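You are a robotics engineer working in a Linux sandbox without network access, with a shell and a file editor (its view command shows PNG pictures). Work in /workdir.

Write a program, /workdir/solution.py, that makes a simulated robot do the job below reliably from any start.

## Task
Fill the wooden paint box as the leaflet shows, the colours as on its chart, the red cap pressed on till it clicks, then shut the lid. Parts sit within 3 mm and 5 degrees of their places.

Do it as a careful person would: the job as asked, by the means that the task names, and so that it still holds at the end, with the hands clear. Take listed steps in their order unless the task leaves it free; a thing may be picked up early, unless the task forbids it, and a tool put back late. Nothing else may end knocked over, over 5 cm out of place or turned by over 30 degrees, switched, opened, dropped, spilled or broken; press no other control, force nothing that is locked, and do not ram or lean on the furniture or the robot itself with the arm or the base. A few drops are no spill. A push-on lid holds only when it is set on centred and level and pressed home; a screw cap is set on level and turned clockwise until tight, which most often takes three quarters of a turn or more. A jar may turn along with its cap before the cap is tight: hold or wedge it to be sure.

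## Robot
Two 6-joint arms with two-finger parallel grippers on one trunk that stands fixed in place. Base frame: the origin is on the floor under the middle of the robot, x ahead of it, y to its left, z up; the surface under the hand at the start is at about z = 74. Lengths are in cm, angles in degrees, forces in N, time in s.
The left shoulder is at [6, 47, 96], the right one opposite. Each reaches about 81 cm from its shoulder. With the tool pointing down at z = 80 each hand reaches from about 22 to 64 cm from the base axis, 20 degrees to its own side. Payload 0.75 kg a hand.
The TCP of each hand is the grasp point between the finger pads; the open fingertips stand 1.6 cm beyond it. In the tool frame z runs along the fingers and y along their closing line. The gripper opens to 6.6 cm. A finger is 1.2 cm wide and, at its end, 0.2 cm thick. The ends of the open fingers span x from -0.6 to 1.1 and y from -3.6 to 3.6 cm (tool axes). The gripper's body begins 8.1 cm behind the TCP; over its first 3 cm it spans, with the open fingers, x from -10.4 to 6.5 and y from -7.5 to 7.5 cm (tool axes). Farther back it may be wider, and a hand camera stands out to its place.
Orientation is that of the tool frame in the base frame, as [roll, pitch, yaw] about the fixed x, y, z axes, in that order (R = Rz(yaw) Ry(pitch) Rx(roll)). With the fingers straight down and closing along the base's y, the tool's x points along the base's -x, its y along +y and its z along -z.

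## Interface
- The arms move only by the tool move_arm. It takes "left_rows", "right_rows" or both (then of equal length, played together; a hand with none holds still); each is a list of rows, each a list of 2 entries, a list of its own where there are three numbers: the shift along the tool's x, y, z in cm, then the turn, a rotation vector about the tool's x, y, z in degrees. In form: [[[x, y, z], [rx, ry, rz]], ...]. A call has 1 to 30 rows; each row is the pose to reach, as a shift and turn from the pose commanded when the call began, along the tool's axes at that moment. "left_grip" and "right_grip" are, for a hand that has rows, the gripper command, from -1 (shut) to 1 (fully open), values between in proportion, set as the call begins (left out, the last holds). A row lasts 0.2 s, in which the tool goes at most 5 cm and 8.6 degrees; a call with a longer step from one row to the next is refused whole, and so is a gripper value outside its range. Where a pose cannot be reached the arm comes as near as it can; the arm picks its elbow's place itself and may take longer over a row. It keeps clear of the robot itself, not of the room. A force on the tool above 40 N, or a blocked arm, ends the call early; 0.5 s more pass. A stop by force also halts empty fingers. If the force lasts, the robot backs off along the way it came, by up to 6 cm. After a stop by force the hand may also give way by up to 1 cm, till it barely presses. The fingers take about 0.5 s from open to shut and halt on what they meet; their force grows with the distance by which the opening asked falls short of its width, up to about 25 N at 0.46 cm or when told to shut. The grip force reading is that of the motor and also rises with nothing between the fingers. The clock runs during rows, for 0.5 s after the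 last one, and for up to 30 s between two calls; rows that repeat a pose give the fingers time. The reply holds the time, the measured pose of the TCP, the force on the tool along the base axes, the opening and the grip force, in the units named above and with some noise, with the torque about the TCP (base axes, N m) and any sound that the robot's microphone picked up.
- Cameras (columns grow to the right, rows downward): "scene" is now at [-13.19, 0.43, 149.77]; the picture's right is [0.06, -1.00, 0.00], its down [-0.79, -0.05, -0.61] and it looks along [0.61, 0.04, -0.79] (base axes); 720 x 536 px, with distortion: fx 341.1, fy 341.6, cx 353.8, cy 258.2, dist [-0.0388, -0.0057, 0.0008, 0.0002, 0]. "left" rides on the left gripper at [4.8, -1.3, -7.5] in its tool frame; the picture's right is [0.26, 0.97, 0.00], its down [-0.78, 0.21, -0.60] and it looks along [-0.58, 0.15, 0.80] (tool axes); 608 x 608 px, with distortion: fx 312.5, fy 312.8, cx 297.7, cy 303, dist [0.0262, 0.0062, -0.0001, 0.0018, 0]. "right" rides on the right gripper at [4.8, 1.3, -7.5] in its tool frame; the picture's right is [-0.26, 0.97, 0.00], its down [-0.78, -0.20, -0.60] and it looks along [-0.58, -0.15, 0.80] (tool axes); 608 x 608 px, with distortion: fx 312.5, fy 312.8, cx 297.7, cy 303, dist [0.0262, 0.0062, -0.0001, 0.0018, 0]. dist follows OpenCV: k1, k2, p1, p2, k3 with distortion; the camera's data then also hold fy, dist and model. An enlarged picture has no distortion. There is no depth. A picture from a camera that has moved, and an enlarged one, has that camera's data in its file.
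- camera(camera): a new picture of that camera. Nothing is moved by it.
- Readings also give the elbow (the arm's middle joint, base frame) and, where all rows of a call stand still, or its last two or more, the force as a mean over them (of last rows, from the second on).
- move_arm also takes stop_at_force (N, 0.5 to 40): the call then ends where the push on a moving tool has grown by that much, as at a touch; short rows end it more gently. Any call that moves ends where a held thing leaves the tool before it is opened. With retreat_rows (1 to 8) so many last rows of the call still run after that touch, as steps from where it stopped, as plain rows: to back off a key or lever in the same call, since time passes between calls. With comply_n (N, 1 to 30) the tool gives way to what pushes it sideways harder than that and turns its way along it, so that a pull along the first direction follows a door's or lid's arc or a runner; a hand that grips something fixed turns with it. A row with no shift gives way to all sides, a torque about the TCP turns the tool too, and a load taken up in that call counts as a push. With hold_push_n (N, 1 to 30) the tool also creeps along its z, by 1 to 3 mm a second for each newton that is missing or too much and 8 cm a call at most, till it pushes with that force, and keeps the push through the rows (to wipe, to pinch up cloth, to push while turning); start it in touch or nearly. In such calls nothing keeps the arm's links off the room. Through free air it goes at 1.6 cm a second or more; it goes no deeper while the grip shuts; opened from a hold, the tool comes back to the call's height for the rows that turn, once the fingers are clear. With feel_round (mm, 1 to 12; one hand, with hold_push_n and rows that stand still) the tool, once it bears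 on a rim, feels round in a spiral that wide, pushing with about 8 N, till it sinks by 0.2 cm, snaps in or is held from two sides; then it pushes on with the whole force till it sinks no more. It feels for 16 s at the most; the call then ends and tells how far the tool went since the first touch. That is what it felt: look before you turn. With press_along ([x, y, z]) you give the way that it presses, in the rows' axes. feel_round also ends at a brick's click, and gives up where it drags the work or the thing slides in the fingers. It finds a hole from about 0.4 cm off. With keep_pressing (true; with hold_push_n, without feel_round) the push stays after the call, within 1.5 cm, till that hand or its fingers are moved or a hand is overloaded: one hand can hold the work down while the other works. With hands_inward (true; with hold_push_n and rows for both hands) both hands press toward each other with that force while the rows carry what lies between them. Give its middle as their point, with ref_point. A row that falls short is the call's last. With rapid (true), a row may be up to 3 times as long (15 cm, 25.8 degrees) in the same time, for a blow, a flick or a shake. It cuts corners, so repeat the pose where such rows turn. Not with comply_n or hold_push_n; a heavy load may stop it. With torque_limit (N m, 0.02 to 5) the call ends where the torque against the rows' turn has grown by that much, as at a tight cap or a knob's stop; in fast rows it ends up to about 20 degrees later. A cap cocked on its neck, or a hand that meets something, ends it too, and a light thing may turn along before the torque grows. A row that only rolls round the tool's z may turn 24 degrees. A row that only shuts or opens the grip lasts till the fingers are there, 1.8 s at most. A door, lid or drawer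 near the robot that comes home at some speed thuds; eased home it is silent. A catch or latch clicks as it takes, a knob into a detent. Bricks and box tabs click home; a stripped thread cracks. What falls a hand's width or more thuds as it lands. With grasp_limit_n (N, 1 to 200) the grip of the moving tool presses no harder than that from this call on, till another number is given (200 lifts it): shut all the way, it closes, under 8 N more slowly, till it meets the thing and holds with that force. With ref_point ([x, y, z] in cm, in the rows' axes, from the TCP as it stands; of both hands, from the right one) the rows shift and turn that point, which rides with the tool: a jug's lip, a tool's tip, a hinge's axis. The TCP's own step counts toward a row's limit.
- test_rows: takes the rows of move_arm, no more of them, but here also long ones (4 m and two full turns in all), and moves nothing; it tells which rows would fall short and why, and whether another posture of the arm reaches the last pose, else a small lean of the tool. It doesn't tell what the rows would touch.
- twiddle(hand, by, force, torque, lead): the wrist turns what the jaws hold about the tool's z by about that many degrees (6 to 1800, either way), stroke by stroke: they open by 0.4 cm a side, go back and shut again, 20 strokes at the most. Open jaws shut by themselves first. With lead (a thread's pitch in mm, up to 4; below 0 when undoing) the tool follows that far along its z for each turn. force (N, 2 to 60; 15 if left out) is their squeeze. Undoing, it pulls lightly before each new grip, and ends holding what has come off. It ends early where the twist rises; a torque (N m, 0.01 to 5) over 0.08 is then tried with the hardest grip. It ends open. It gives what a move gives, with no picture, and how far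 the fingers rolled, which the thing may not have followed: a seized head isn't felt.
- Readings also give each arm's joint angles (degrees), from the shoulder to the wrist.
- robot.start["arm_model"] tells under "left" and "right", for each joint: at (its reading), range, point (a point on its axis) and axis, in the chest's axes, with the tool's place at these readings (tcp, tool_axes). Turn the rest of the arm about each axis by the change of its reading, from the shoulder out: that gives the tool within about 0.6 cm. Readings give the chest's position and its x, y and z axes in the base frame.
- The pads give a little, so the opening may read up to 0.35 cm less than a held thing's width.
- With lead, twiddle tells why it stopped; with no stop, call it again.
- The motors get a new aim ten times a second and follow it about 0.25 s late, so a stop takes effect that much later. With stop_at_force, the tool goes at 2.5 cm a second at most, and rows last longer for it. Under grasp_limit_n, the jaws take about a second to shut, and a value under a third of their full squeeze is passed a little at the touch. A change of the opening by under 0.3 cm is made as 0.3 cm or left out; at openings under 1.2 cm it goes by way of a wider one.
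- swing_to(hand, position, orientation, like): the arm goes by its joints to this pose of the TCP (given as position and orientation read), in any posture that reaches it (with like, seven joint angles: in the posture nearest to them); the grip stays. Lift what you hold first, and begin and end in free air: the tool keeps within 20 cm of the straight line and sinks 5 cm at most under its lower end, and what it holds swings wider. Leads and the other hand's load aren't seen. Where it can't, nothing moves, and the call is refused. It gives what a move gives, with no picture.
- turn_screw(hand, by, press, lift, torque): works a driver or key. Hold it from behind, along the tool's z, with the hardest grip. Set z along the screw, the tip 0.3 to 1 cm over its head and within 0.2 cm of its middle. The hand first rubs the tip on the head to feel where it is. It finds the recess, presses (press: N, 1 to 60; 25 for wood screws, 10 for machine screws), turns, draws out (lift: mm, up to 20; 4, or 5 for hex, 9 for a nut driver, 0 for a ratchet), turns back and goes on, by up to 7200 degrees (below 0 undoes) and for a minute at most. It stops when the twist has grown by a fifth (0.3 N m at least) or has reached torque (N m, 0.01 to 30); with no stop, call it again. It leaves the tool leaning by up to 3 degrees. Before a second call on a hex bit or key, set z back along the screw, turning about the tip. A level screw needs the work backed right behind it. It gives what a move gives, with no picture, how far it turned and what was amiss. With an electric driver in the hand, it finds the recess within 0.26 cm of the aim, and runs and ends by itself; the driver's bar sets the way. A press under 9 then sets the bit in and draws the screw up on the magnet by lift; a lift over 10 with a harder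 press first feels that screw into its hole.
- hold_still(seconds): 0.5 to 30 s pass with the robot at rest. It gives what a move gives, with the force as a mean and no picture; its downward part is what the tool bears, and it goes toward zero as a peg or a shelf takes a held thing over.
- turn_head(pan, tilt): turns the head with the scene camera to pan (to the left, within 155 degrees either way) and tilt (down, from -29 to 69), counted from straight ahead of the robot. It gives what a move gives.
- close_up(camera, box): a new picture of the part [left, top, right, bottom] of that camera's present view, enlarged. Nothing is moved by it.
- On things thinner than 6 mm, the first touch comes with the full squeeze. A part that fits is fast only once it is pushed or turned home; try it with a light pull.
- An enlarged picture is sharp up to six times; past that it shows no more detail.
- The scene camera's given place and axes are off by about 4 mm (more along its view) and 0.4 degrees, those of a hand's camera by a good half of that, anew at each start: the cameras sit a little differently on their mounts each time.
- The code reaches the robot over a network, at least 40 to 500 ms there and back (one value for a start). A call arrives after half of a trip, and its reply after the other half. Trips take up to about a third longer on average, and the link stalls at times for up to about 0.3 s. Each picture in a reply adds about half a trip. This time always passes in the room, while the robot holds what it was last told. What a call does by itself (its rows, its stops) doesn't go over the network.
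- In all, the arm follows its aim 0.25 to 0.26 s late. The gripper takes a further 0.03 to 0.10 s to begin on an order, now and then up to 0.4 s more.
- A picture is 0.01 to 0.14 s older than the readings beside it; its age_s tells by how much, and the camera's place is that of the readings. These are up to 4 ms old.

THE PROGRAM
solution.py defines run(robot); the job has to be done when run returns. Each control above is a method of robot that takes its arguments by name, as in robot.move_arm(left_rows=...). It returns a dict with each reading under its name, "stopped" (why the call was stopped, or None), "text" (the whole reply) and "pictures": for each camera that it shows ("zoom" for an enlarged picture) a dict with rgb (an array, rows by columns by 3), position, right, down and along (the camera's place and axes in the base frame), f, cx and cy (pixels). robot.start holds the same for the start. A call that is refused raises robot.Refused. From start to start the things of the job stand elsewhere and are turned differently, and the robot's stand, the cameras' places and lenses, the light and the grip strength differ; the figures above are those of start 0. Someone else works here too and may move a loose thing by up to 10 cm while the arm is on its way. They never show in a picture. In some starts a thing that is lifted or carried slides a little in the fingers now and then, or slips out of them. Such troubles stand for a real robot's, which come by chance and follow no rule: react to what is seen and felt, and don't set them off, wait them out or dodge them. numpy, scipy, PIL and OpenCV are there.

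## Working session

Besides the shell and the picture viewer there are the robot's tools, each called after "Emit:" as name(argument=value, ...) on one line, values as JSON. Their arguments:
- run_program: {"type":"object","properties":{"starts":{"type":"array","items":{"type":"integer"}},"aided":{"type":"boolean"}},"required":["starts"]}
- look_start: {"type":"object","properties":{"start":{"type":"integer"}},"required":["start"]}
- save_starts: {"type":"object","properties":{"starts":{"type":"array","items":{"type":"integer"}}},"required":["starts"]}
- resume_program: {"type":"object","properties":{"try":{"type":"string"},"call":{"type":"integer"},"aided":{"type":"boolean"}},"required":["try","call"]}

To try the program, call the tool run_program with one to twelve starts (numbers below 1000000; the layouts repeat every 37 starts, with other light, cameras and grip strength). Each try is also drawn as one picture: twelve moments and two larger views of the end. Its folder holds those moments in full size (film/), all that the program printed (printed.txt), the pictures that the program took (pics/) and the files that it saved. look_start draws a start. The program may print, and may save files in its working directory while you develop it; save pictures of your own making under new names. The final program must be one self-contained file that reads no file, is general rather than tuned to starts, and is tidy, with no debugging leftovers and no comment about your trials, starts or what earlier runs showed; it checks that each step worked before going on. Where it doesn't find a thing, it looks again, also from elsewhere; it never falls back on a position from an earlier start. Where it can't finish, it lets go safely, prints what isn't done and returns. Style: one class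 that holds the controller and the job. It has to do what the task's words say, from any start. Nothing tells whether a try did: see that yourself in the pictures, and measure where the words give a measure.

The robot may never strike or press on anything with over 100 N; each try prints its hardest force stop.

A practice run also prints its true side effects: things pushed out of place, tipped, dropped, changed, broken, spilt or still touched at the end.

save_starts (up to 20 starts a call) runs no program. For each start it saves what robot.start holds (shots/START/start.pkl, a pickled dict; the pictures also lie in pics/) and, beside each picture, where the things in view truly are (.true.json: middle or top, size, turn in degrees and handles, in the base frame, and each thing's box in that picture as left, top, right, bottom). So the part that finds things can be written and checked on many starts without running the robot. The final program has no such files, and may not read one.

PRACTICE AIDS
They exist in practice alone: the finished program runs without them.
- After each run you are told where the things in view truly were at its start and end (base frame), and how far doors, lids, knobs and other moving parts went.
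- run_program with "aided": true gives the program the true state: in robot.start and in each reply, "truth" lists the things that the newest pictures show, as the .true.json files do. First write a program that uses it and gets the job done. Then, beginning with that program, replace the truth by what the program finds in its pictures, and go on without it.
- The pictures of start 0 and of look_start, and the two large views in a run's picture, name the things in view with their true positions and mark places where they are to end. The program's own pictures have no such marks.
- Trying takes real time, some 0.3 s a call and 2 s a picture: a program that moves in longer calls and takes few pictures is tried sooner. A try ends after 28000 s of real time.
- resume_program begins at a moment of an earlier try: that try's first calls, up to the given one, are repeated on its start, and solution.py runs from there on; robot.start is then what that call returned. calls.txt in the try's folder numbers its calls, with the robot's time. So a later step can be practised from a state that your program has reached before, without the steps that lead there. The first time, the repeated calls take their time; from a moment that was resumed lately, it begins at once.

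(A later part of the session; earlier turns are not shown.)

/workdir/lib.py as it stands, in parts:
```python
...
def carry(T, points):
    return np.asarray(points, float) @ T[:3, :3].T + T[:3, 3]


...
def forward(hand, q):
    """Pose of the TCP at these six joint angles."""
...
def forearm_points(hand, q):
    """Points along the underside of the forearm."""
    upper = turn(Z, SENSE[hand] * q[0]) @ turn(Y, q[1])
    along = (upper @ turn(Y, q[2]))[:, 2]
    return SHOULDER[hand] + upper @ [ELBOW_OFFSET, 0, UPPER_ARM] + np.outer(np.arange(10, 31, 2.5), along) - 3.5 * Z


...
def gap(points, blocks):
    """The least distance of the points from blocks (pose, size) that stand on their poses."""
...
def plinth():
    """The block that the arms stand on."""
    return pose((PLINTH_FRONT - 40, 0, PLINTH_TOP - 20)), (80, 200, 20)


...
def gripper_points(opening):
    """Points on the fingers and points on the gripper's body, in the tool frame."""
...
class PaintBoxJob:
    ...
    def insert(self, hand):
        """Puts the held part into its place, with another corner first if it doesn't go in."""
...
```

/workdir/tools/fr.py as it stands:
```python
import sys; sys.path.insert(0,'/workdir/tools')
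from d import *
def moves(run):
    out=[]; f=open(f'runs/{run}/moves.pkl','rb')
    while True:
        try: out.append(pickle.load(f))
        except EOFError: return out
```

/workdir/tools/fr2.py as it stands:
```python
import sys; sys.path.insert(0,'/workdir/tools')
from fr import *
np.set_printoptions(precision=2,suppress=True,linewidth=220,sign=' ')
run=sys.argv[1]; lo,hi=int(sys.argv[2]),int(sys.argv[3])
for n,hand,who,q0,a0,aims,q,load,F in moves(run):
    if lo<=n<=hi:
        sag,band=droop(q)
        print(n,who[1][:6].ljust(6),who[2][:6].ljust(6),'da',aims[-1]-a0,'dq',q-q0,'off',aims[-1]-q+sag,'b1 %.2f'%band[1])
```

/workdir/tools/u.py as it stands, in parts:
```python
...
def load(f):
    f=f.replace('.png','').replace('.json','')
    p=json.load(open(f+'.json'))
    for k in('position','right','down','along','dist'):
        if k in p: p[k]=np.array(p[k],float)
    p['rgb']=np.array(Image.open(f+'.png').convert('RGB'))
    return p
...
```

```bash
cd /workdir; awk '$1>785 && $1<935' runs/030_start108/log.txt | grep -v -E "snug|merit" | cut -c1-210; echo;  awk '$1>364 && $1<605' runs/030_start110/log.txt | grep -v -E "snug|merit|box box|load|over" | cut -c1-190 | head -40
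```

```text
 791.2 #503 box box [-0.02 -0.03 -0.02] [0.  0.1 0.1] met 0.85 n 874  
 791.2 #503 seated grey [ 0.07  0.03 -0.04] [0.1 0.2 0.1] met 0.90 n 282 disc 0.04 
 791.2 #503 PLAN black left az 90 lean -22 cost 7.4 stage None
 799.6 #506 sight black [ 0.34  0.49 -0.3 ] [ 0.1  0.4 -0.1] met 0.66 n 250 disc 0.04 
 802.6 #509 sight black [ 0.   -0.    0.03] [0.2 1.  0. ] met 0.63 n 241 disc 0.02 
 806.0 #512 grip black [0.03 0.03 0.01] [0.  0.1 0.2]
 817.4 #517 load black [0.02 0.03 0.05] [0.6 0.  0.2] met 0.76 n 227 disc 0.05 tilt 11
 817.4 #517 box box [-0.    0.06  0.03] [-0.4  0.   0.1] met 0.86 n 678  
 820.4 #520 over black (1, -1) corner [-0.55  0.01 -0.04] rot [ 5.5 10.   0.3] F [-5.4, 18.9, 3.4] w 2.29 q [  74.   63.   43.  -31.   61. -135.] trim [ 0.09  0.51 -0.89  0.04  0.28 -0.38]
 824.2 #524 settled black (1, -1) corner [-0.37  0.2  -0.42] rot [5.7 9.9 0. ] F [-1.3, 3.7, -2.6] w 2.29 q [  74.   64.   42.  -31.   61. -136.] trim [ 0.03  0.09 -0.33 -0.04 -0.01 -0.11]
 825.5 #525 pushed black (1, -1) corner [-0.06 -0.08 -0.65] rot [5.6 9.2 0.3] F [10.2, -20.7, -4.7] w 2.29 q [  74.   64.   43.  -30.   60. -135.] trim [ 0.03  0.09 -0.33 -0.04 -0.01 -0.11]
 826.3 #526 sunk black (1, -1) corner [-0.07 -0.08 -0.64] rot [5.7 9.  0.4] F [9.9, -20.3, -5.1] w 2.29 q [  74.   64.   43.  -30.   59. -135.] trim [ 0.03  0.09 -0.33 -0.04 -0.01 -0.11]
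 828.5 #527 seat black (1, -1) corner [0.34 0.24 1.07] rot [ 1.  -0.4 -0.3] F [6.5, -19.9, -5.0] w 2.29 q [  70.   61.   44.  -17.   57. -142.] trim [ 0.03  0.09 -0.33 -0.04 -0.01 -0.11]
 833.9 #531 load black [0.01 0.04 0.04] [ 2.  -0.6  0.6] met 0.65 n 192 disc 0.06 tilt 13
 833.9 #531 box box [ 0.04 -0.03  0.04] [-0.2  0.1 -0.1] met 0.89 n 568  
 837.8 #534 over black (1, -1) corner [-0.14  0.92  2.11] rot [ 7.6  9.4 -0. ] F [-4.3, 11.8, 1.9] w 2.29 q [  74.   65.   36.  -29.   66. -140.] trim [-0.11  0.9   0.3   0.9  -0.4   0.3 ]
 843.4 #538 settled black (1, -1) corner [-0.21  0.66  0.43] rot [7.  9.1 0.1] F [1.4, -3.1, 2.3] w 2.29 q [  73.   66.   37.  -29.   64. -139.] trim [-0.06  1.79  0.61  1.65 -0.33  0.33]
 844.6 #539 pushed black (1, -1) corner [ 1.02 -0.79 -0.29] rot [ 5.3  8.7 -0.5] F [2.8, -13.9, 3.5] w 2.29 q [  75.   66.   38.  -27.   64. -138.] trim [-0.06  1.79  0.61  1.65 -0.33  0.33]
 845.6 #540 sunk black (1, -1) corner [ 1.04 -0.76 -0.28] rot [ 5.4  8.6 -0.5] F [3.9, -14.2, 3.1] w 2.29 q [  75.   66.   38.  -27.   64. -138.] trim [-0.06  1.79  0.61  1.65 -0.33  0.33]
 851.7 #544 load black [-0.   -0.04 -0.03] [-1.6  0.4 -0.5] met 0.67 n 199 disc 0.06 tilt 9
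 851.7 #544 box box [ 0.01 -0.04  0.01] [0.5 0.1 0.1] met 0.78 n 463  
 855.8 #547 over black (-1, 1) corner [-0.08  1.19  4.26] rot [-1.7 -9.  -0.9] F [1.1, -2.3, 3.1] w 2.29 q [  66.   57.   45.   -6.   57. -150.] trim [ 0.23  0.9   0.3   0.9  -0.41  0.45]
 864.1 #551 settled black (-1, 1) corner [-0.    0.72  2.23] rot [-3.4 -8.9 -0.4] F [-3.5, 7.4, 2.9] w 2.29 q [  66.   59.   44.   -5.   57. -150.] trim [ 0.37  1.8   1.17  1.8  -1.16  0.35]
 865.3 #552 pushed black (-1, 1) corner [-1.73  1.76  1.86] rot [-3.  -8.2  0.2] F [-1.8, 3.7, 1.7] w 2.29 q [  65.   60.   44.   -6.   57. -151.] trim [ 0.37  1.8   1.17  1.8  -1.16  0.35]
 866.7 #553 sunk black (-1, 1) corner [-1.84  1.41  0.7 ] rot [-4.1 -7.7  0.4] F [-2.9, 7.5, 3.7] w 2.29 q [  65.   61.   44.   -6.   57. -151.] trim [ 0.37  1.8   1.17  1.8  -1.16  0.35]
 870.7 #557 load black [0.01 0.01 0.  ] [ 0.5 -0.4  0.2] met 0.71 n 213 disc 0.05 tilt 14
 870.7 #557 box box [ 0.    0.02 -0.02] [ 0.4  0.  -0. ] met 0.86 n 439  
 874.6 #560 over black (-1, -1) corner [0.08 1.78 4.26] rot [10.4 -8.7 -1.5] F [-1.2, 0.8, 3.3] w 2.29 q [  69.   51.   61.  -19.   38. -140.] trim [ 0.01  0.9   0.26  0.9  -0.78 -0.52]
 883.3 #564 settled black (-1, -1) corner [-0.15  1.38  2.18] rot [ 8.8 -8.5 -1.1] F [-5.0, 13.7, 2.4] w 2.29 q [  69.   52.   61.  -18.   38. -140.] trim [ 0.33  1.8   0.5   1.8  -0.95 -0.44]
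 884.5 #565 pushed black (-1, -1) corner [-0.48  0.59  1.34] rot [ 8.  -8.5 -0.9] F [6.5, -16.1, -6.4] w 2.29 q [  69.   52.   64.  -18.   36. -139.] trim [ 0.33  1.8   0.5   1.8  -0.95 -0.44]
 885.9 #566 sunk black (-1, -1) corner [-0.89  0.38  0.71] rot [ 7.2 -8.4 -0.3] F [1.0, -5.3, 4.0] w 2.29 q [  68.   52.   65.  -18.   37. -139.] trim [ 0.33  1.8   0.5   1.8  -0.95 -0.44]
 887.4 #567 ERR black the black does not go into its place
 894.6 #570 load black [-0.01 -0.08 -0.  ] [-1.3  0.6 -0.3] met 0.58 n 172 disc 0.04 
 907.6 #578 PLAN black left az 270 lean 22 cost 6.5 stage None
 916.4 #581 sight black [-0.02  0.06 -0.19] [ 0.2 -0.5  0.1] met 0.63 n 259 disc 0.06 
 919.5 #584 sight black [ 0.   -0.01 -0.01] [-0.1  0.2  0. ] met 0.67 n 274 disc 0.06 
 928.1 #590 ERR black the fingers did not get round the black
 933.8 #594 PLAN black left az 270 lean 22 cost 7.9 stage None

 364.9 #225 seated red [0.03 0.03 0.03] [-0.1  0.   0.1] met 0.80 n 253 disc 0.19 
 364.9 #225 PLAN pink left az 180 lean 38 cost 12.5 stage None
 372.7 #228 sight pink [ 0.11  0.11 -0.11] [ 0.3 -0.1 -0.2] met 0.83 n 320 disc 0.10 
 375.6 #231 sight pink [ 0.04 -0.   -0.04] [ 0.  -0.3  0. ] met 0.77 n 296 disc 0.11 
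 380.7 #236 grip pink [-0.03 -0.04  0.11] [-0.   0.  -0.2]
 391.0 #244 settled pink (-1, -1) corner [ 0.29  0.37 -0.32] rot [ 6.1 -9.3  0.1] F [-12.0, 10.9, 5.8] w 3.68 q [ 42.  60.  56.  51.  40. -85.] trim [-0.03  0.13 -0.39  0.03 -0.03  0.09]
 392.2 #245 pushed pink (-1, -1) corner [ 0.23 -0.1  -0.2 ] rot [ 6.3 -9.5 -0.5] F [13.9, -13.2, -5.4] w 3.68 q [ 43.  59.  58.  52.  39. -87.] trim [-0.03  0.13 -0.39  0.03 -0.03  0.09]
 393.6 #246 sunk pink (-1, -1) corner [ 0.24 -0.03 -0.24] rot [ 7.4 -9.1 -1.1] F [6.2, -7.5, 9.0] w 3.68 q [ 43.  59.  58.  51.  39. -87.] trim [-0.03  0.13 -0.39  0.03 -0.03  0.09]
 394.9 #247 pushed pink (-1, -1) corner [ 0.07 -0.25 -0.14] rot [ 6.5 -9.4 -1. ] F [12.0, -12.0, -3.3] w 3.68 q [ 43.  59.  58.  52.  39. -88.] trim [-0.03  0.13 -0.39  0.03 -0.03  0.09]
 396.3 #248 sunk pink (-1, -1) corner [ 0.03 -0.25 -0.16] rot [ 7.3 -8.8 -2. ] F [-9.5, 8.9, 16.5] w 3.68 q [ 43.  59.  58.  51.  40. -88.] trim [-0.03  0.13 -0.39  0.03 -0.03  0.09]
 406.8 #259 settled pink (-1, -1) corner [ 0.34  0.29 -0.47] rot [ 6.  -9.6  0.1] F [13.5, -12.3, -5.3] w 3.68 q [ 43.  60.  57.  51.  39. -84.] trim [-0.07 -0.37  0.65  0.49 -0.32 -0.34]
 408.1 #260 pushed pink (-1, -1) corner [ 0.   -0.21 -0.26] rot [ 6.4 -9.5  0. ] F [15.6, -15.0, -6.0] w 3.68 q [ 43.  58.  60.  52.  37. -86.] trim [-0.07 -0.37  0.65  0.49 -0.32 -0.34]
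 409.5 #261 sunk pink (-1, -1) corner [-0.02 -0.19 -0.28] rot [ 7.1 -9.1 -0.8] F [-0.7, -2.7, 9.9] w 3.68 q [ 43.  58.  59.  51.  38. -87.] trim [-0.07 -0.37  0.65  0.49 -0.32 -0.34]
 410.7 #262 pushed pink (-1, -1) corner [-0.  -0.2 -0.3] rot [ 6.3 -9.2 -0.5] F [14.2, -12.7, -5.6] w 3.68 q [ 43.  59.  59.  51.  38. -86.] trim [-0.07 -0.37  0.65  0.49 -0.32 -0.34]
 412.1 #263 sunk pink (-1, -1) corner [-0.01 -0.18 -0.33] rot [ 7.3 -9.1 -1.3] F [6.4, -7.8, 8.5] w 3.68 q [ 43.  59.  59.  51.  38. -87.] trim [-0.07 -0.37  0.65  0.49 -0.32 -0.34]
 424.8 #274 settled pink (-1, 1) corner [ 0.29 -0.34 -0.5 ] rot [-6.  -9.7  0.4] F [18.1, -15.0, -4.9] w 3.68 q [ 41.  65.  46.  50.  52. -74.] trim [-0.05 -0.12  0.44  0.52 -0.18 -0.25]
 426.0 #275 pushed pink (-1, 1) corner [ 0.2 -0.1 -0.2] rot [-5.6 -9.4 -0.7] F [-18.7, 10.7, 6.5] w 3.68 q [ 40.  65.  45.  49.  54. -74.] trim [-0.05 -0.12  0.44  0.52 -0.18 -0.25]
 427.4 #276 sunk pink (-1, 1) corner [ 0.27  0.1  -0.26] rot [-4.1 -8.7 -1.2] F [0.0, -5.2, 10.8] w 3.68 q [ 41.  66.  44.  47.  53. -75.] trim [-0.05 -0.12  0.44  0.52 -0.18 -0.25]
 428.6 #277 pushed pink (-1, 1) corner [ 0.22 -0.06 -0.22] rot [-4.7 -9.5 -0.9] F [-7.0, -3.7, 2.6] w 3.68 q [ 40.  65.  46.  49.  53. -76.] trim [-0.05 -0.12  0.44  0.52 -0.18 -0.25]
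 430.1 #278 sunk pink (-1, 1) corner [ 0.15  0.15 -0.2 ] rot [-3.5 -8.4 -1.7] F [-14.5, 2.7, 12.5] w 3.68 q [ 41.  65.  45.  47.  53. -75.] trim [-0.05 -0.12  0.44  0.52 -0.18 -0.25]
 442.2 #288 settled pink (1, -1) corner [-0.34  0.25 -0.33] rot [ 6.1  9.6 -0. ] F [-8.4, 7.9, 1.3] w 3.68 q [ 47.  65.  38.  18.  56. -55.] trim [-0.1  -0.07 -0.3   0.3  -0.07 -0.23]
 443.4 #289 pushed pink (1, -1) corner [ 1.44 -1.63  0.27] rot [ 5.6  8.6 -1.5] F [-10.8, 12.2, 2.6] w 3.68 q [ 49.  65.  37.  19.  56. -54.] trim [-0.1  -0.07 -0.3   0.3  -0.07 -0.23]
 444.9 #290 sunk pink (1, -1) corner [ 1.41 -1.52 -0.14] rot [ 5.9  8.8 -1.3] F [-11.8, 12.6, 8.4] w 3.68 q [ 49.  66.  37.  19.  56. -54.] trim [-0.1  -0.07 -0.3   0.3  -0.07 -0.23]
 446.1 #291 ERR pink the pink does not go into its place
 463.7 #303 PLAN pink left az 180 lean 30 cost 10.4 stage None
 473.4 #306 sight pink [ 0.11  0.09 -0.14] [ 0.3  0.1 -0. ] met 0.83 n 320 disc 0.09 
 475.9 #309 sight pink [ 0.   -0.   -0.03] [-0.1 -0.6 -0.1] met 0.67 n 257 disc 0.11 
 479.2 #312 grip pink [ 0.06 -0.06  0.05] [ 0.3 -0.1  0.2]
 492.6 #322 settled pink (-1, 1) corner [ 0.3  -0.31 -0.37] rot [-5.9 -9.6  0. ] F [1.8, -2.1, -0.7] w 3.68 q [ 42.  68.  37.  39.  59. -65.] trim [-0.12 -0.08 -0.14  0.28  0.13  0.07]
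 493.9 #323 pushed pink (-1, 1) corner [-0.08  0.23 -0.1 ] rot [-5.1 -9.1 -0.5] F [-13.1, 6.6, 4.2] w 3.68 q [ 41.  68.  36.  38.  60. -65.] trim [-0.12 -0.08 -0.14  0.28  0.13  0.07]
 495.3 #324 sunk pink (-1, 1) corner [-0.14  0.37 -0.12] rot [-4.2 -8.6 -0.9] F [-6.8, 3.3, 12.2] w 3.68 q [ 41.  68.  36.  37.  60. -65.] trim [-0.12 -0.08 -0.14  0.28  0.13  0.07]
 496.5 #325 pushed pink (-1, 1) corner [-0.26  0.54 -0.1 ] rot [-4.6 -8.8 -0.4] F [1.5, -7.3, 3.0] w 3.68 q [ 41.  68.  36.  38.  60. -65.] trim [-0.12 -0.08 -0.14  0.28  0.13  0.07]
 497.9 #326 sunk pink (-1, 1) corner [-0.28  0.69 -0.07] rot [-3.5 -8.5 -0.8] F [-12.5, 1.9, 10.8] w 3.68 q [ 41.  68.  37.  37.  59. -66.] trim [-0.12 -0.08 -0.14  0.28  0.13  0.07]
 510.6 #337 settled pink (-1, 1) corner [ 0.2  -0.35 -0.35] rot [-6.3 -9.2 -0.1] F [-8.4, 7.3, -1.9] w 3.68 q [ 42.  69.  35.  38.  61. -63.] trim [ 0.11  0.05 -0.13  0.55 -0.1  -0.12]
 511.8 #338 pushed pink (-1, 1) corner [ 0.06  0.03 -0.43] rot [-5.3 -9.3 -0.4] F [-8.6, 3.9, 2.5] w 3.68 q [ 42.  69.  35.  38.  61. -65.] trim [ 0.11  0.05 -0.13  0.55 -0.1  -0.12]
 513.2 #339 sunk pink (-1, 1) corner [ 0.07  0.09 -0.43] rot [-4.5 -8.5 -1.4] F [-16.1, 8.4, 11.0] w 3.68 q [ 42.  69.  33.  36.  61. -64.] trim [ 0.11  0.05 -0.13  0.55 -0.1  -0.12]
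 514.5 #340 pushed pink (-1, 1) corner [ 0.01  0.08 -0.3 ] rot [-4.8 -9.  -0.8] F [-11.4, 2.7, 2.7] w 3.68 q [ 42.  69.  35.  37.  61. -65.] trim [ 0.11  0.05 -0.13  0.55 -0.1  -0.12]
 515.9 #341 sunk pink (-1, 1) corner [-0.05  0.17 -0.28] rot [-3.9 -8.4 -1.4] F [-11.8, 2.1, 13.3] w 3.68 q [ 42.  69.  35.  36.  61. -65.] trim [ 0.11  0.05 -0.13  0.55 -0.1  -0.12]
 517.3 #342 ERR pink the left arm has no free way
 556.0 #354 PLAN pink left az 180 lean 30 cost 11.6 stage None
```

```bash
cd /workdir; ls runs/030_start108 | grep -v -E "jpg|state_" ; sed -n 524,529p runs/030_start108/calls.txt | cut -c1-900; grep -c . runs/030_start108/calls.txt; python3 tools/fr2.py 030_start108 524 530;  python3 tools/fr2.py 030_start108 584 590
```

```text
calls.txt
film
film.png
log.txt
moves.pkl
notes.pkl
pics
printed.txt
solution.py
524 824.2 s move_arm
525 825.5 s move_arm
526 826.3 s move_arm
527 828.5 s move_arm
528 829.7 s move_arm
529 831.3 s move_arm
1013
524 move   settle da [-0.12 -0.13  0.17  0.32 -0.14 -0.33] dq [-0.01  0.03 -0.09  0.18  0.55 -0.34] off [-0.08 -0.79  0.22  0.03 -0.34 -0.12] b1 0.73
525 glide  enter  da [ 1.99 -0.26  0.75  1.24 -0.42  1.09] dq [ 0.23 -0.33  1.05  0.21 -0.85  0.96] off [ 1.68 -0.73 -0.09  1.06  0.08  0.02] b1 0.73
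526 glide  enter  da [ 0.    2.39  0.17  1.72 -0.12  0.14] dq [-0.03 -0.2   0.42  0.01 -0.36  0.17] off [ 1.71  1.87 -0.33  2.78  0.33 -0.01] b1 0.73
527 glide  enter  da [-5.37 -3.2   2.07 11.84 -3.37 -7.49] dq [-3.65 -2.84  0.94 12.88 -2.39 -7.69] off [-0.01  1.5   0.79  1.74 -0.65  0.19] b1 0.73
528 move   insert da [ 0.01 -3.69 -1.73 -1.32  2.78 -0.94] dq [ 0.02 -3.48 -2.1  -0.73  2.7  -1.06] off [-0.01  1.28  1.17  1.15 -0.56  0.3 ] b1 0.73
529 travel enter  da [  3.67   4.29  -1.68 -12.93   2.77   6.32] dq [  3.57   2.83  -1.08 -12.96   2.99   6.3 ] off [ 0.1   2.75  0.57  1.19 -0.78  0.32] b1 0.73
585 move   settle da [-0.07  0.92 -0.11 -0.07 -0.67  0.25] dq [-0.01  1.23 -0.28 -0.32 -0.95  0.42] off [ 0.75  4.7   2.3   2.81 -1.93  0.42] b1 0.54
586 move   settle da [ 0.24  0.3   0.3   0.3  -0.3   0.07] dq [ 0.02  0.34  0.26  0.16 -0.29  0.1 ] off [ 0.98  4.66  2.34  2.95 -1.94  0.38] b1 0.54
587 move   take   da [ 0.04  1.75  0.25 -0.22 -1.6   0.92] dq [ 0.02  1.55  0.75 -0.48 -1.97  1.33] off [ 0.99  4.86  1.83  3.21 -1.57 -0.02] b1 0.54
588 move   settle da [ 0.19 -0.    0.06  0.    0.   -0.22] dq [-0.01  0.01  0.1   0.16 -0.05  0.04] off [ 1.2   4.85  1.8   3.05 -1.52 -0.28] b1 0.54
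589 move   settle da [ 0.22  0.3   0.3   0.3  -0.3  -0.18] dq [ 0.39  0.33  0.32 -0.04 -0.22  0.02] off [ 1.03  4.82  1.78  3.39 -1.6  -0.47] b1 0.54
590 move   settle da [-0.24  0.3   0.28  0.3  -0.29 -0.18] dq [-0.01 -0.04  0.69  0.31 -0.51 -0.27] off [ 0.8   5.15  1.37  3.38 -1.38 -0.38] b1 0.54
```

```bash
cd /workdir; cat > /tmp/g.py <<'E'
import sys; sys.path.insert(0,'/workdir/tools')
from d import *
np.set_printoptions(precision=2,suppress=True,linewidth=220,sign=' ')
for q in ([74,64,43,-30,60,-135],[74,66.5,43,-27,60,-135],[70,61,44,-17,57,-142]):
    q=np.array(q,float); T=forward('left',q); f,b=gripper_points(2.3)
    B=carry(T,b); g=[gap(p[None],[plinth()]) for p in B]; i=np.argmin(g)
    print(T[:3,3],T[:3,2],T[:3,0],'body',g[i],b[i],B[i],'fore',gap(forearm_points('left',q),[plinth()]),forearm_points('left',q)[[0,-1]])
st=pickle.load(open('shots/34/start.pkl','rb'))
print(st['arm_model']['left']); print(st['text'][:1500])
E
python3 /tmp/g.py; cat tools/off.py
```

```text
[ 31.8  -11.59  77.78] [ 0.49 -0.13 -0.86] [ 0.63 -0.63  0.45] body 0.34486145556653014 [-10.4   2.5 -13. ] [17.37 -5.29 83.74] fore 9.365003293995425 [[16.79  9.38 97.37]
 [22.06 -9.01 91.52]]
[ 30.76 -10.85  74.62] [ 0.44 -0.1  -0.89] [ 0.67 -0.63  0.4 ] body -0.7826824659652658 [-10.4   2.5 -13. ] [16.62 -4.97 81.61] fore 7.254755215970762 [[16.84  9.21 95.66]
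 [22.03 -8.91 88.98]]
[ 32.65 -11.9   79.28] [ 0.34 -0.22 -0.92] [ 0.71 -0.59  0.4 ] body 3.0590505933720586 [-10.4   2.5 -10. ] [20.36 -5.62 84.17] fore 13.622865109362646 [[19.27 10.55 99.24]
 [25.87 -7.6  94.07]]
{'at': [51.96, 17.03, 0.0, 72.81, -0.01, 91.45, 51.66], 'range': [[-175.0, 175.0], [-104.0, 70.0], [0.0, 0.0], [2.0, 178.0], [-175.0, 175.0], [-105.0, 126.0], [-175.0, 175.0]], 'point': [[6.0, 47.0, -4.81], [6.0, 47.0, 0.0], [6.0, 47.0, 0.0], [14.92, 35.6, 26.94], [27.25, 19.85, 27.0], [33.41, 11.97, 27.03], [33.27, 12.16, 16.55]], 'axis': [[0.0, 0.0, -1.0], [0.7876, 0.6162, 0.0], [0.0, 0.0, 0.0], [0.7876, 0.6162, 0.0], [-0.6162, 0.7876, -0.0028], [0.7876, 0.6162, 0.0002], [0.0137, -0.0178, 0.9997]], 'slides': [False, False, False, False, False, False, False], 'tcp': [33.14, 12.33, 7.06], 'tool_axes': [[-0.9999, 0.0042, 0.013], [0.0044, 0.9998, 0.0178], [-0.0129, 0.0178, -0.9998]]}
clock: 0.0
left_position: [33.14, 12.33, 103.06]
left_orientation: [179.0, -0.7, 179.8]
left_contact_force: [-0.7, 1.0, 0.5]
left_torque: [0.02, 0.01, 0.03]
left_width: 6.6
left_finger_force: 0.1
left_joint angles: [52.0, 17.0, 0.0, 72.8, 0.0, 91.5, 51.7]
left_elbow: [14.9, 35.6, 122.9]
right_position: [31.88, -15.26, 104.75]
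right_orientation: [-179.1, -0.8, -179.7]
right_contact_force: [-0.1, -0.5, 0.4]
right_torque: [0.0, -0.01, -0.01]
right_width: 6.6
right_finger_force: 0.1
right_joint angles: [50.8, 10.6, 0.0, 78.8, 0.1, 91.8, 50.4]
right_elbow: [13.18, -38.21, 124.39]
chest position: [0.02, -0.0, 96.01]
chest axes: [[1.0, 0.0, 0.0], [0.0, 1.0, 0.0], [0.0, 0.0, 1.0]]
head pan, tilt: [-16.0, 53.8]
from d import *
def offline(f,s=8):
    class R: start=pickle.load(open(f'shots/{s}/start.pkl','rb'))
    j=PaintBoxJob(R()); vars(j).update(pickle.load(open(f,'rb'))); j.home=j.home if j.home is not None else j.box
    return j
```

```bash
cd /workdir && ls && wc -l src/* && cat src/00_head.py src/10_geom.py
```

```text
exp
lib.py
pics
runs
shots
solution.py
src
start0
tools
view
   50 src/00_head.py
  186 src/10_geom.py
  279 src/20_fit.py
  111 src/30_models.py
  253 src/40_parts.py
 1054 src/60_job.py
 1933 total
"""Fills the wooden paint box as its leaflet shows, and shuts the lid.

Lengths are in cm and angles in degrees. A pose is a 4 x 4 matrix. The box's frame lies in the
middle of its deck, x to the right as seen from the front, y toward the hinge. A part's frame lies
in the middle of its underside, with the axes that the box has once the part is in its pocket.
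"""
from itertools import product
from types import SimpleNamespace as Record

import cv2
import numpy as np
from scipy.optimize import least_squares
from scipy.spatial.transform import Rotation

X, Y, Z = np.eye(3)
ATTEMPTS = 8

# The arms.
SHOULDER = {'left': np.array([6., 47., 96.]), 'right': np.array([6., -47., 96.])}
SENSE = {'left': -1, 'right': 1}
UPPER_ARM, ELBOW_OFFSET, FOREARM, HAND = 30.0, 5.96, 30.0, 19.97
JOINT_RANGE = np.array([[-120, 120], [-100, 69], [22, 172], [-120, 120], [12, 122], [-170, 170]])
STIFFNESS = np.array([4300, 26500, 22700, 1000, 3700, 1000])
MOST_TRIM = np.array([6, 2, 2, 7, 3, 7])
FULL_OPENING = 6.6
TIP = np.array([0.25, 0, 1.6])
HANDS = ('left', 'right')
ERROR_SPREAD = np.repeat([1.5, 1, 1, 4, 4, 5, 0.7, 0.4, 0.15, 0.3], [1, 1, 1, 1, 1, 1, 3, 3, 3, 3])
PLINTH_FRONT, PLINTH_TOP = 17.4, 83.4
EASY_REACH = 58.0
STRETCHED = 50.0

# The box.
TABLE, BOARD = 74.0, 74.8
BENCH_MIDDLE = np.array([45., 0., TABLE])
BOX_LENGTH, BOX_WIDTH, BOX_HEIGHT = 27.0, 15.0, 1.7
DECK = TABLE + BOX_HEIGHT
POCKET_DEPTH, NECK_HEIGHT = 0.8, 0.5
LID_OPEN, LID_DEPTH = 112.0, 2.5
TAB, TAB_WIDTH = (0, -15.9, 1.1), 3.2
COLOURS = ['yellow', 'orange', 'red', 'pink', 'purple', 'blue',
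           'teal', 'green', 'beige', 'brown', 'grey', 'black']
ORDER = COLOURS + ['pot', 'pad', 'dish', 'cap', 'vial', 'brush']
POCKETS = {name: (-11.3 + 2.9 * (i % 6), 4.35 - 5.3 * (i // 6), 2.5, 3.9)
           for i, name in enumerate(COLOURS)}
POCKETS.update(dish=(9.1, 4.35, 6.7, 3.9), pad=(11.2, -0.95, 2.7, 3.9), pot=(7.0, -0.95, 3.3, 3.3),
               vial=(9.0, -5.55, 6.4, 1.95), brush=(-4.5, -5.55, 15.8, 1.35))
FINGER_RECESS = (-4.5, -5.55, 3.6, 3.1)


def turn(axis, degrees=1.0):
    """Rotation matrix about an axis whose length scales the angle."""
    return cv2.Rodrigues(np.radians(np.asarray(axis, float) * degrees))[0]


def rotvec(R):
    return Rotation.from_matrix(R[:3, :3]).as_rotvec(degrees=True)


def pose(p=(0, 0, 0), R=np.eye(3)):
    T = np.eye(4)
    T[:3, :3], T[:3, 3] = R[:3, :3], p
    return T


def flat(x, y, z, yaw=0.0):
    return pose((x, y, z), turn(Z, yaw))


def inv(T):
    return pose(-T[:3, :3].T @ T[:3, 3], T[:3, :3].T)


def carry(T, points):
    return np.asarray(points, float) @ T[:3, :3].T + T[:3, 3]


def yaw_of(T):
    return np.degrees(np.arctan2(T[1, 0] - T[0, 1], T[0, 0] + T[1, 1]))


def tilt_of(T):
    return np.degrees(np.arccos(np.clip(T[2, 2], -1, 1)))


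def wrap(degrees, period=360.0):
    return (degrees + period / 2) % period - period / 2


def norm(v):
    return np.linalg.norm(v, axis=-1)


def unit(v):
    return v / np.maximum(norm(v), 1e-9)[..., None]


def blend(A, B, share):
    """The pose that lies this share of the way from A to B."""
    return pose(A[:3, 3] + share * (B[:3, 3] - A[:3, 3]),
                A[:3, :3] @ turn(rotvec(inv(A) @ B), share))


def leaning(azimuth, lean):
    """Tool axes: fingers down, the wrist leaning toward the azimuth with the camera under it."""
    return turn(Z, azimuth) @ turn(X, 180) @ turn(Y, -lean)


def raised(T, height):
    return flat(0, 0, height) @ T


def about(point, R):
    """The turn R about a point."""
    return pose(point - R @ np.asarray(point, float), R)


def between(A, B, step=3.0, degrees=6.0):
    """Evenly spaced poses that lead from A to B."""
    count = int(max(norm(B[:3, 3] - A[:3, 3]) / step, norm(rotvec(inv(A) @ B)) / degrees)) + 1
    return [blend(A, B, i / count) for i in range(1, count)] + [B]


def sweep(A, B, via, spin):
    """Poses from A to B that turn about the vertical, by spin more than they must, and pass a spot."""
    R = B[:3, :3] @ A[:3, :3].T
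    yaw = yaw_of(R)
    rest = rotvec(turn(Z, -yaw) @ R)
    a, b = A[:3, 3], B[:3, 3]
    bend = 0 * Z if via is None else np.r_[via - (a + b)[:2] / 2, 0]
    count = int(max((norm(b - a) + 2.5 * norm(bend)) / 3, (abs(yaw + spin) + norm(rest)) / 6.5)) + 1
    return [pose(a + s * (b - a) + 4 * s * (1 - s) * bend, turn(Z, s * (yaw + spin)) @ turn(rest, s) @ A[:3, :3])
            for s in np.arange(1, count + 1) / count]


def shift_between(A, B, radius=10.0):
    """How far apart two poses put the points of a thing of this radius."""
    return norm(A[:3, 3] - B[:3, 3]) + radius * np.radians(norm(rotvec(inv(A) @ B)))


def hull_points(size):
    """Points on the surface of a block that stands on the origin."""
    axes = [np.linspace(-length / 2, length / 2, int(length / 1.5) + 2) for length in size]
    return np.stack(np.meshgrid(*axes), -1).reshape(-1, 3) + size[2] / 2 * Z


def twisted(twist):
    """The pose that a small twist (shift, turn in radians) leads to."""
    v, w = twist[:3], twist[3:]
    return pose(v + np.cross(w, v) / 2 + np.cross(w, np.cross(w, v)) / 6, turn(np.degrees(w)))


def forward(hand, q):
    """Pose of the TCP at these six joint angles."""
    s = SENSE[hand]
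    upper = turn(Z, s * q[0]) @ turn(Y, q[1])
    fore = upper @ turn(Y, q[2])
    tool = fore @ turn(Z, s * q[3]) @ turn(Y, q[4]) @ turn(Z, s * q[5])
    return pose(SHOULDER[hand] + upper @ [ELBOW_OFFSET, 0, UPPER_ARM] + FOREARM * fore[:, 2]
                + HAND * tool[:, 2], tool)


def backward(hand, T):
    """Joint angles for a pose of the TCP; beyond its reach the arm is stretched out."""
    s = SENSE[hand]
    wrist = T[:3, 3] - HAND * T[:3, 2] - SHOULDER[hand]
    upper, reach = np.hypot(UPPER_ARM, ELBOW_OFFSET), np.sqrt(wrist @ wrist)
    offset = np.degrees(np.arctan2(ELBOW_OFFSET, UPPER_ARM))
    bend, rise, slope = np.degrees(np.arccos(np.clip(
        [(reach ** 2 - upper ** 2 - FOREARM ** 2) / (2 * upper * FOREARM),
         (reach ** 2 + upper ** 2 - FOREARM ** 2) / (2 * upper * reach), wrist[2] / reach], -1, 1)))
    azimuth = np.degrees(np.arctan2(wrist[1], wrist[0]))
    q2, q3 = slope - rise - offset, bend + offset
    M = (turn(Z, azimuth) @ turn(Y, q2 + q3)).T @ T[:3, :3]
    q4, q5, q6 = np.degrees(np.arctan2([M[1, 2], np.hypot(M[0, 2], M[1, 2]), M[2, 1]],
                                       [M[0, 2], M[2, 2], -M[2, 0]]))
    return np.array([s * azimuth, q2, q3, s * q4, q5, s * q6])


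def drawn_in(hand, T):
    """The pose, drawn level toward the shoulder as far as is needed to reach it with ease."""
    wrist = T[:3, 3] - HAND * T[:3, 2] - SHOULDER[hand]
    excess = norm(wrist[:2]) - np.sqrt(EASY_REACH ** 2 - wrist[2] ** 2)
    return pose(-max(excess, 0) * unit(wrist * (1, 1, 0))) @ T


def forearm_points(hand, q):
    """Points along the underside of the forearm."""
    upper = turn(Z, SENSE[hand] * q[0]) @ turn(Y, q[1])
    along = (upper @ turn(Y, q[2]))[:, 2]
    return SHOULDER[hand] + upper @ [ELBOW_OFFSET, 0, UPPER_ARM] + np.outer(np.arange(10, 31, 2.5), along) - 3.5 * Z


def slack(q):
    """By how many degrees the joint angles lie inside their working ranges."""
    return min((q - JOINT_RANGE[:, 0]).min(), (JOINT_RANGE[:, 1] - q).min())


def droop(q):
    """By how much the soft joints settle below their aim, and how wide their friction's band is."""
    load = 0.61 * np.sin(np.radians(q[1] + 11)) + 0.4 * np.sin(np.radians(q[1] + q[2]))
    return (np.array([0, 1.45 * load, 0.55, 0, 0, 0]),
            np.array([0.27, 0.15 + 0.6 * abs(load), 0.33, 0.15, 0.12, 0.15]))


def give(hand, q, force):
    """By how much the soft joints give when the fingertips push with a force."""
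    here = carry(forward(hand, q), TIP)
    levers = np.array([carry(forward(hand, q + step), TIP) - here for step in 0.1 * np.eye(6)]) / np.radians(0.1)
    return np.degrees(levers @ force / STIFFNESS)


def true_pose(hand, errors, q):
    """Where the tool truly is at these readings, given the errors of the joints, base and hand."""
    return base_error(errors) @ forward(hand, q + errors[:6]) @ pose(errors[12:15], turn(errors[15:]))


def true_angles(hand, errors, T):
    """The joint readings at which the tool truly has this pose."""
    return backward(hand, inv(base_error(errors)) @ T @ inv(pose(errors[12:15], turn(errors[15:])))) - errors[:6]


def base_error(errors):
    return pose(errors[6:9]) @ about(BENCH_MIDDLE, turn(errors[9:12]))


def gap(points, blocks):
    """The least distance of the points from blocks (pose, size) that stand on their poses."""
    least = np.inf
    for T, size in blocks:
        half = np.asarray(size) / 2
        out = np.abs((points - T[:3, 3]) @ T[:3, :3] - half * Z) - half
        least = min(least, (norm(np.maximum(out, 0)) + np.minimum(out.max(1), 0)).min())
    return least
```

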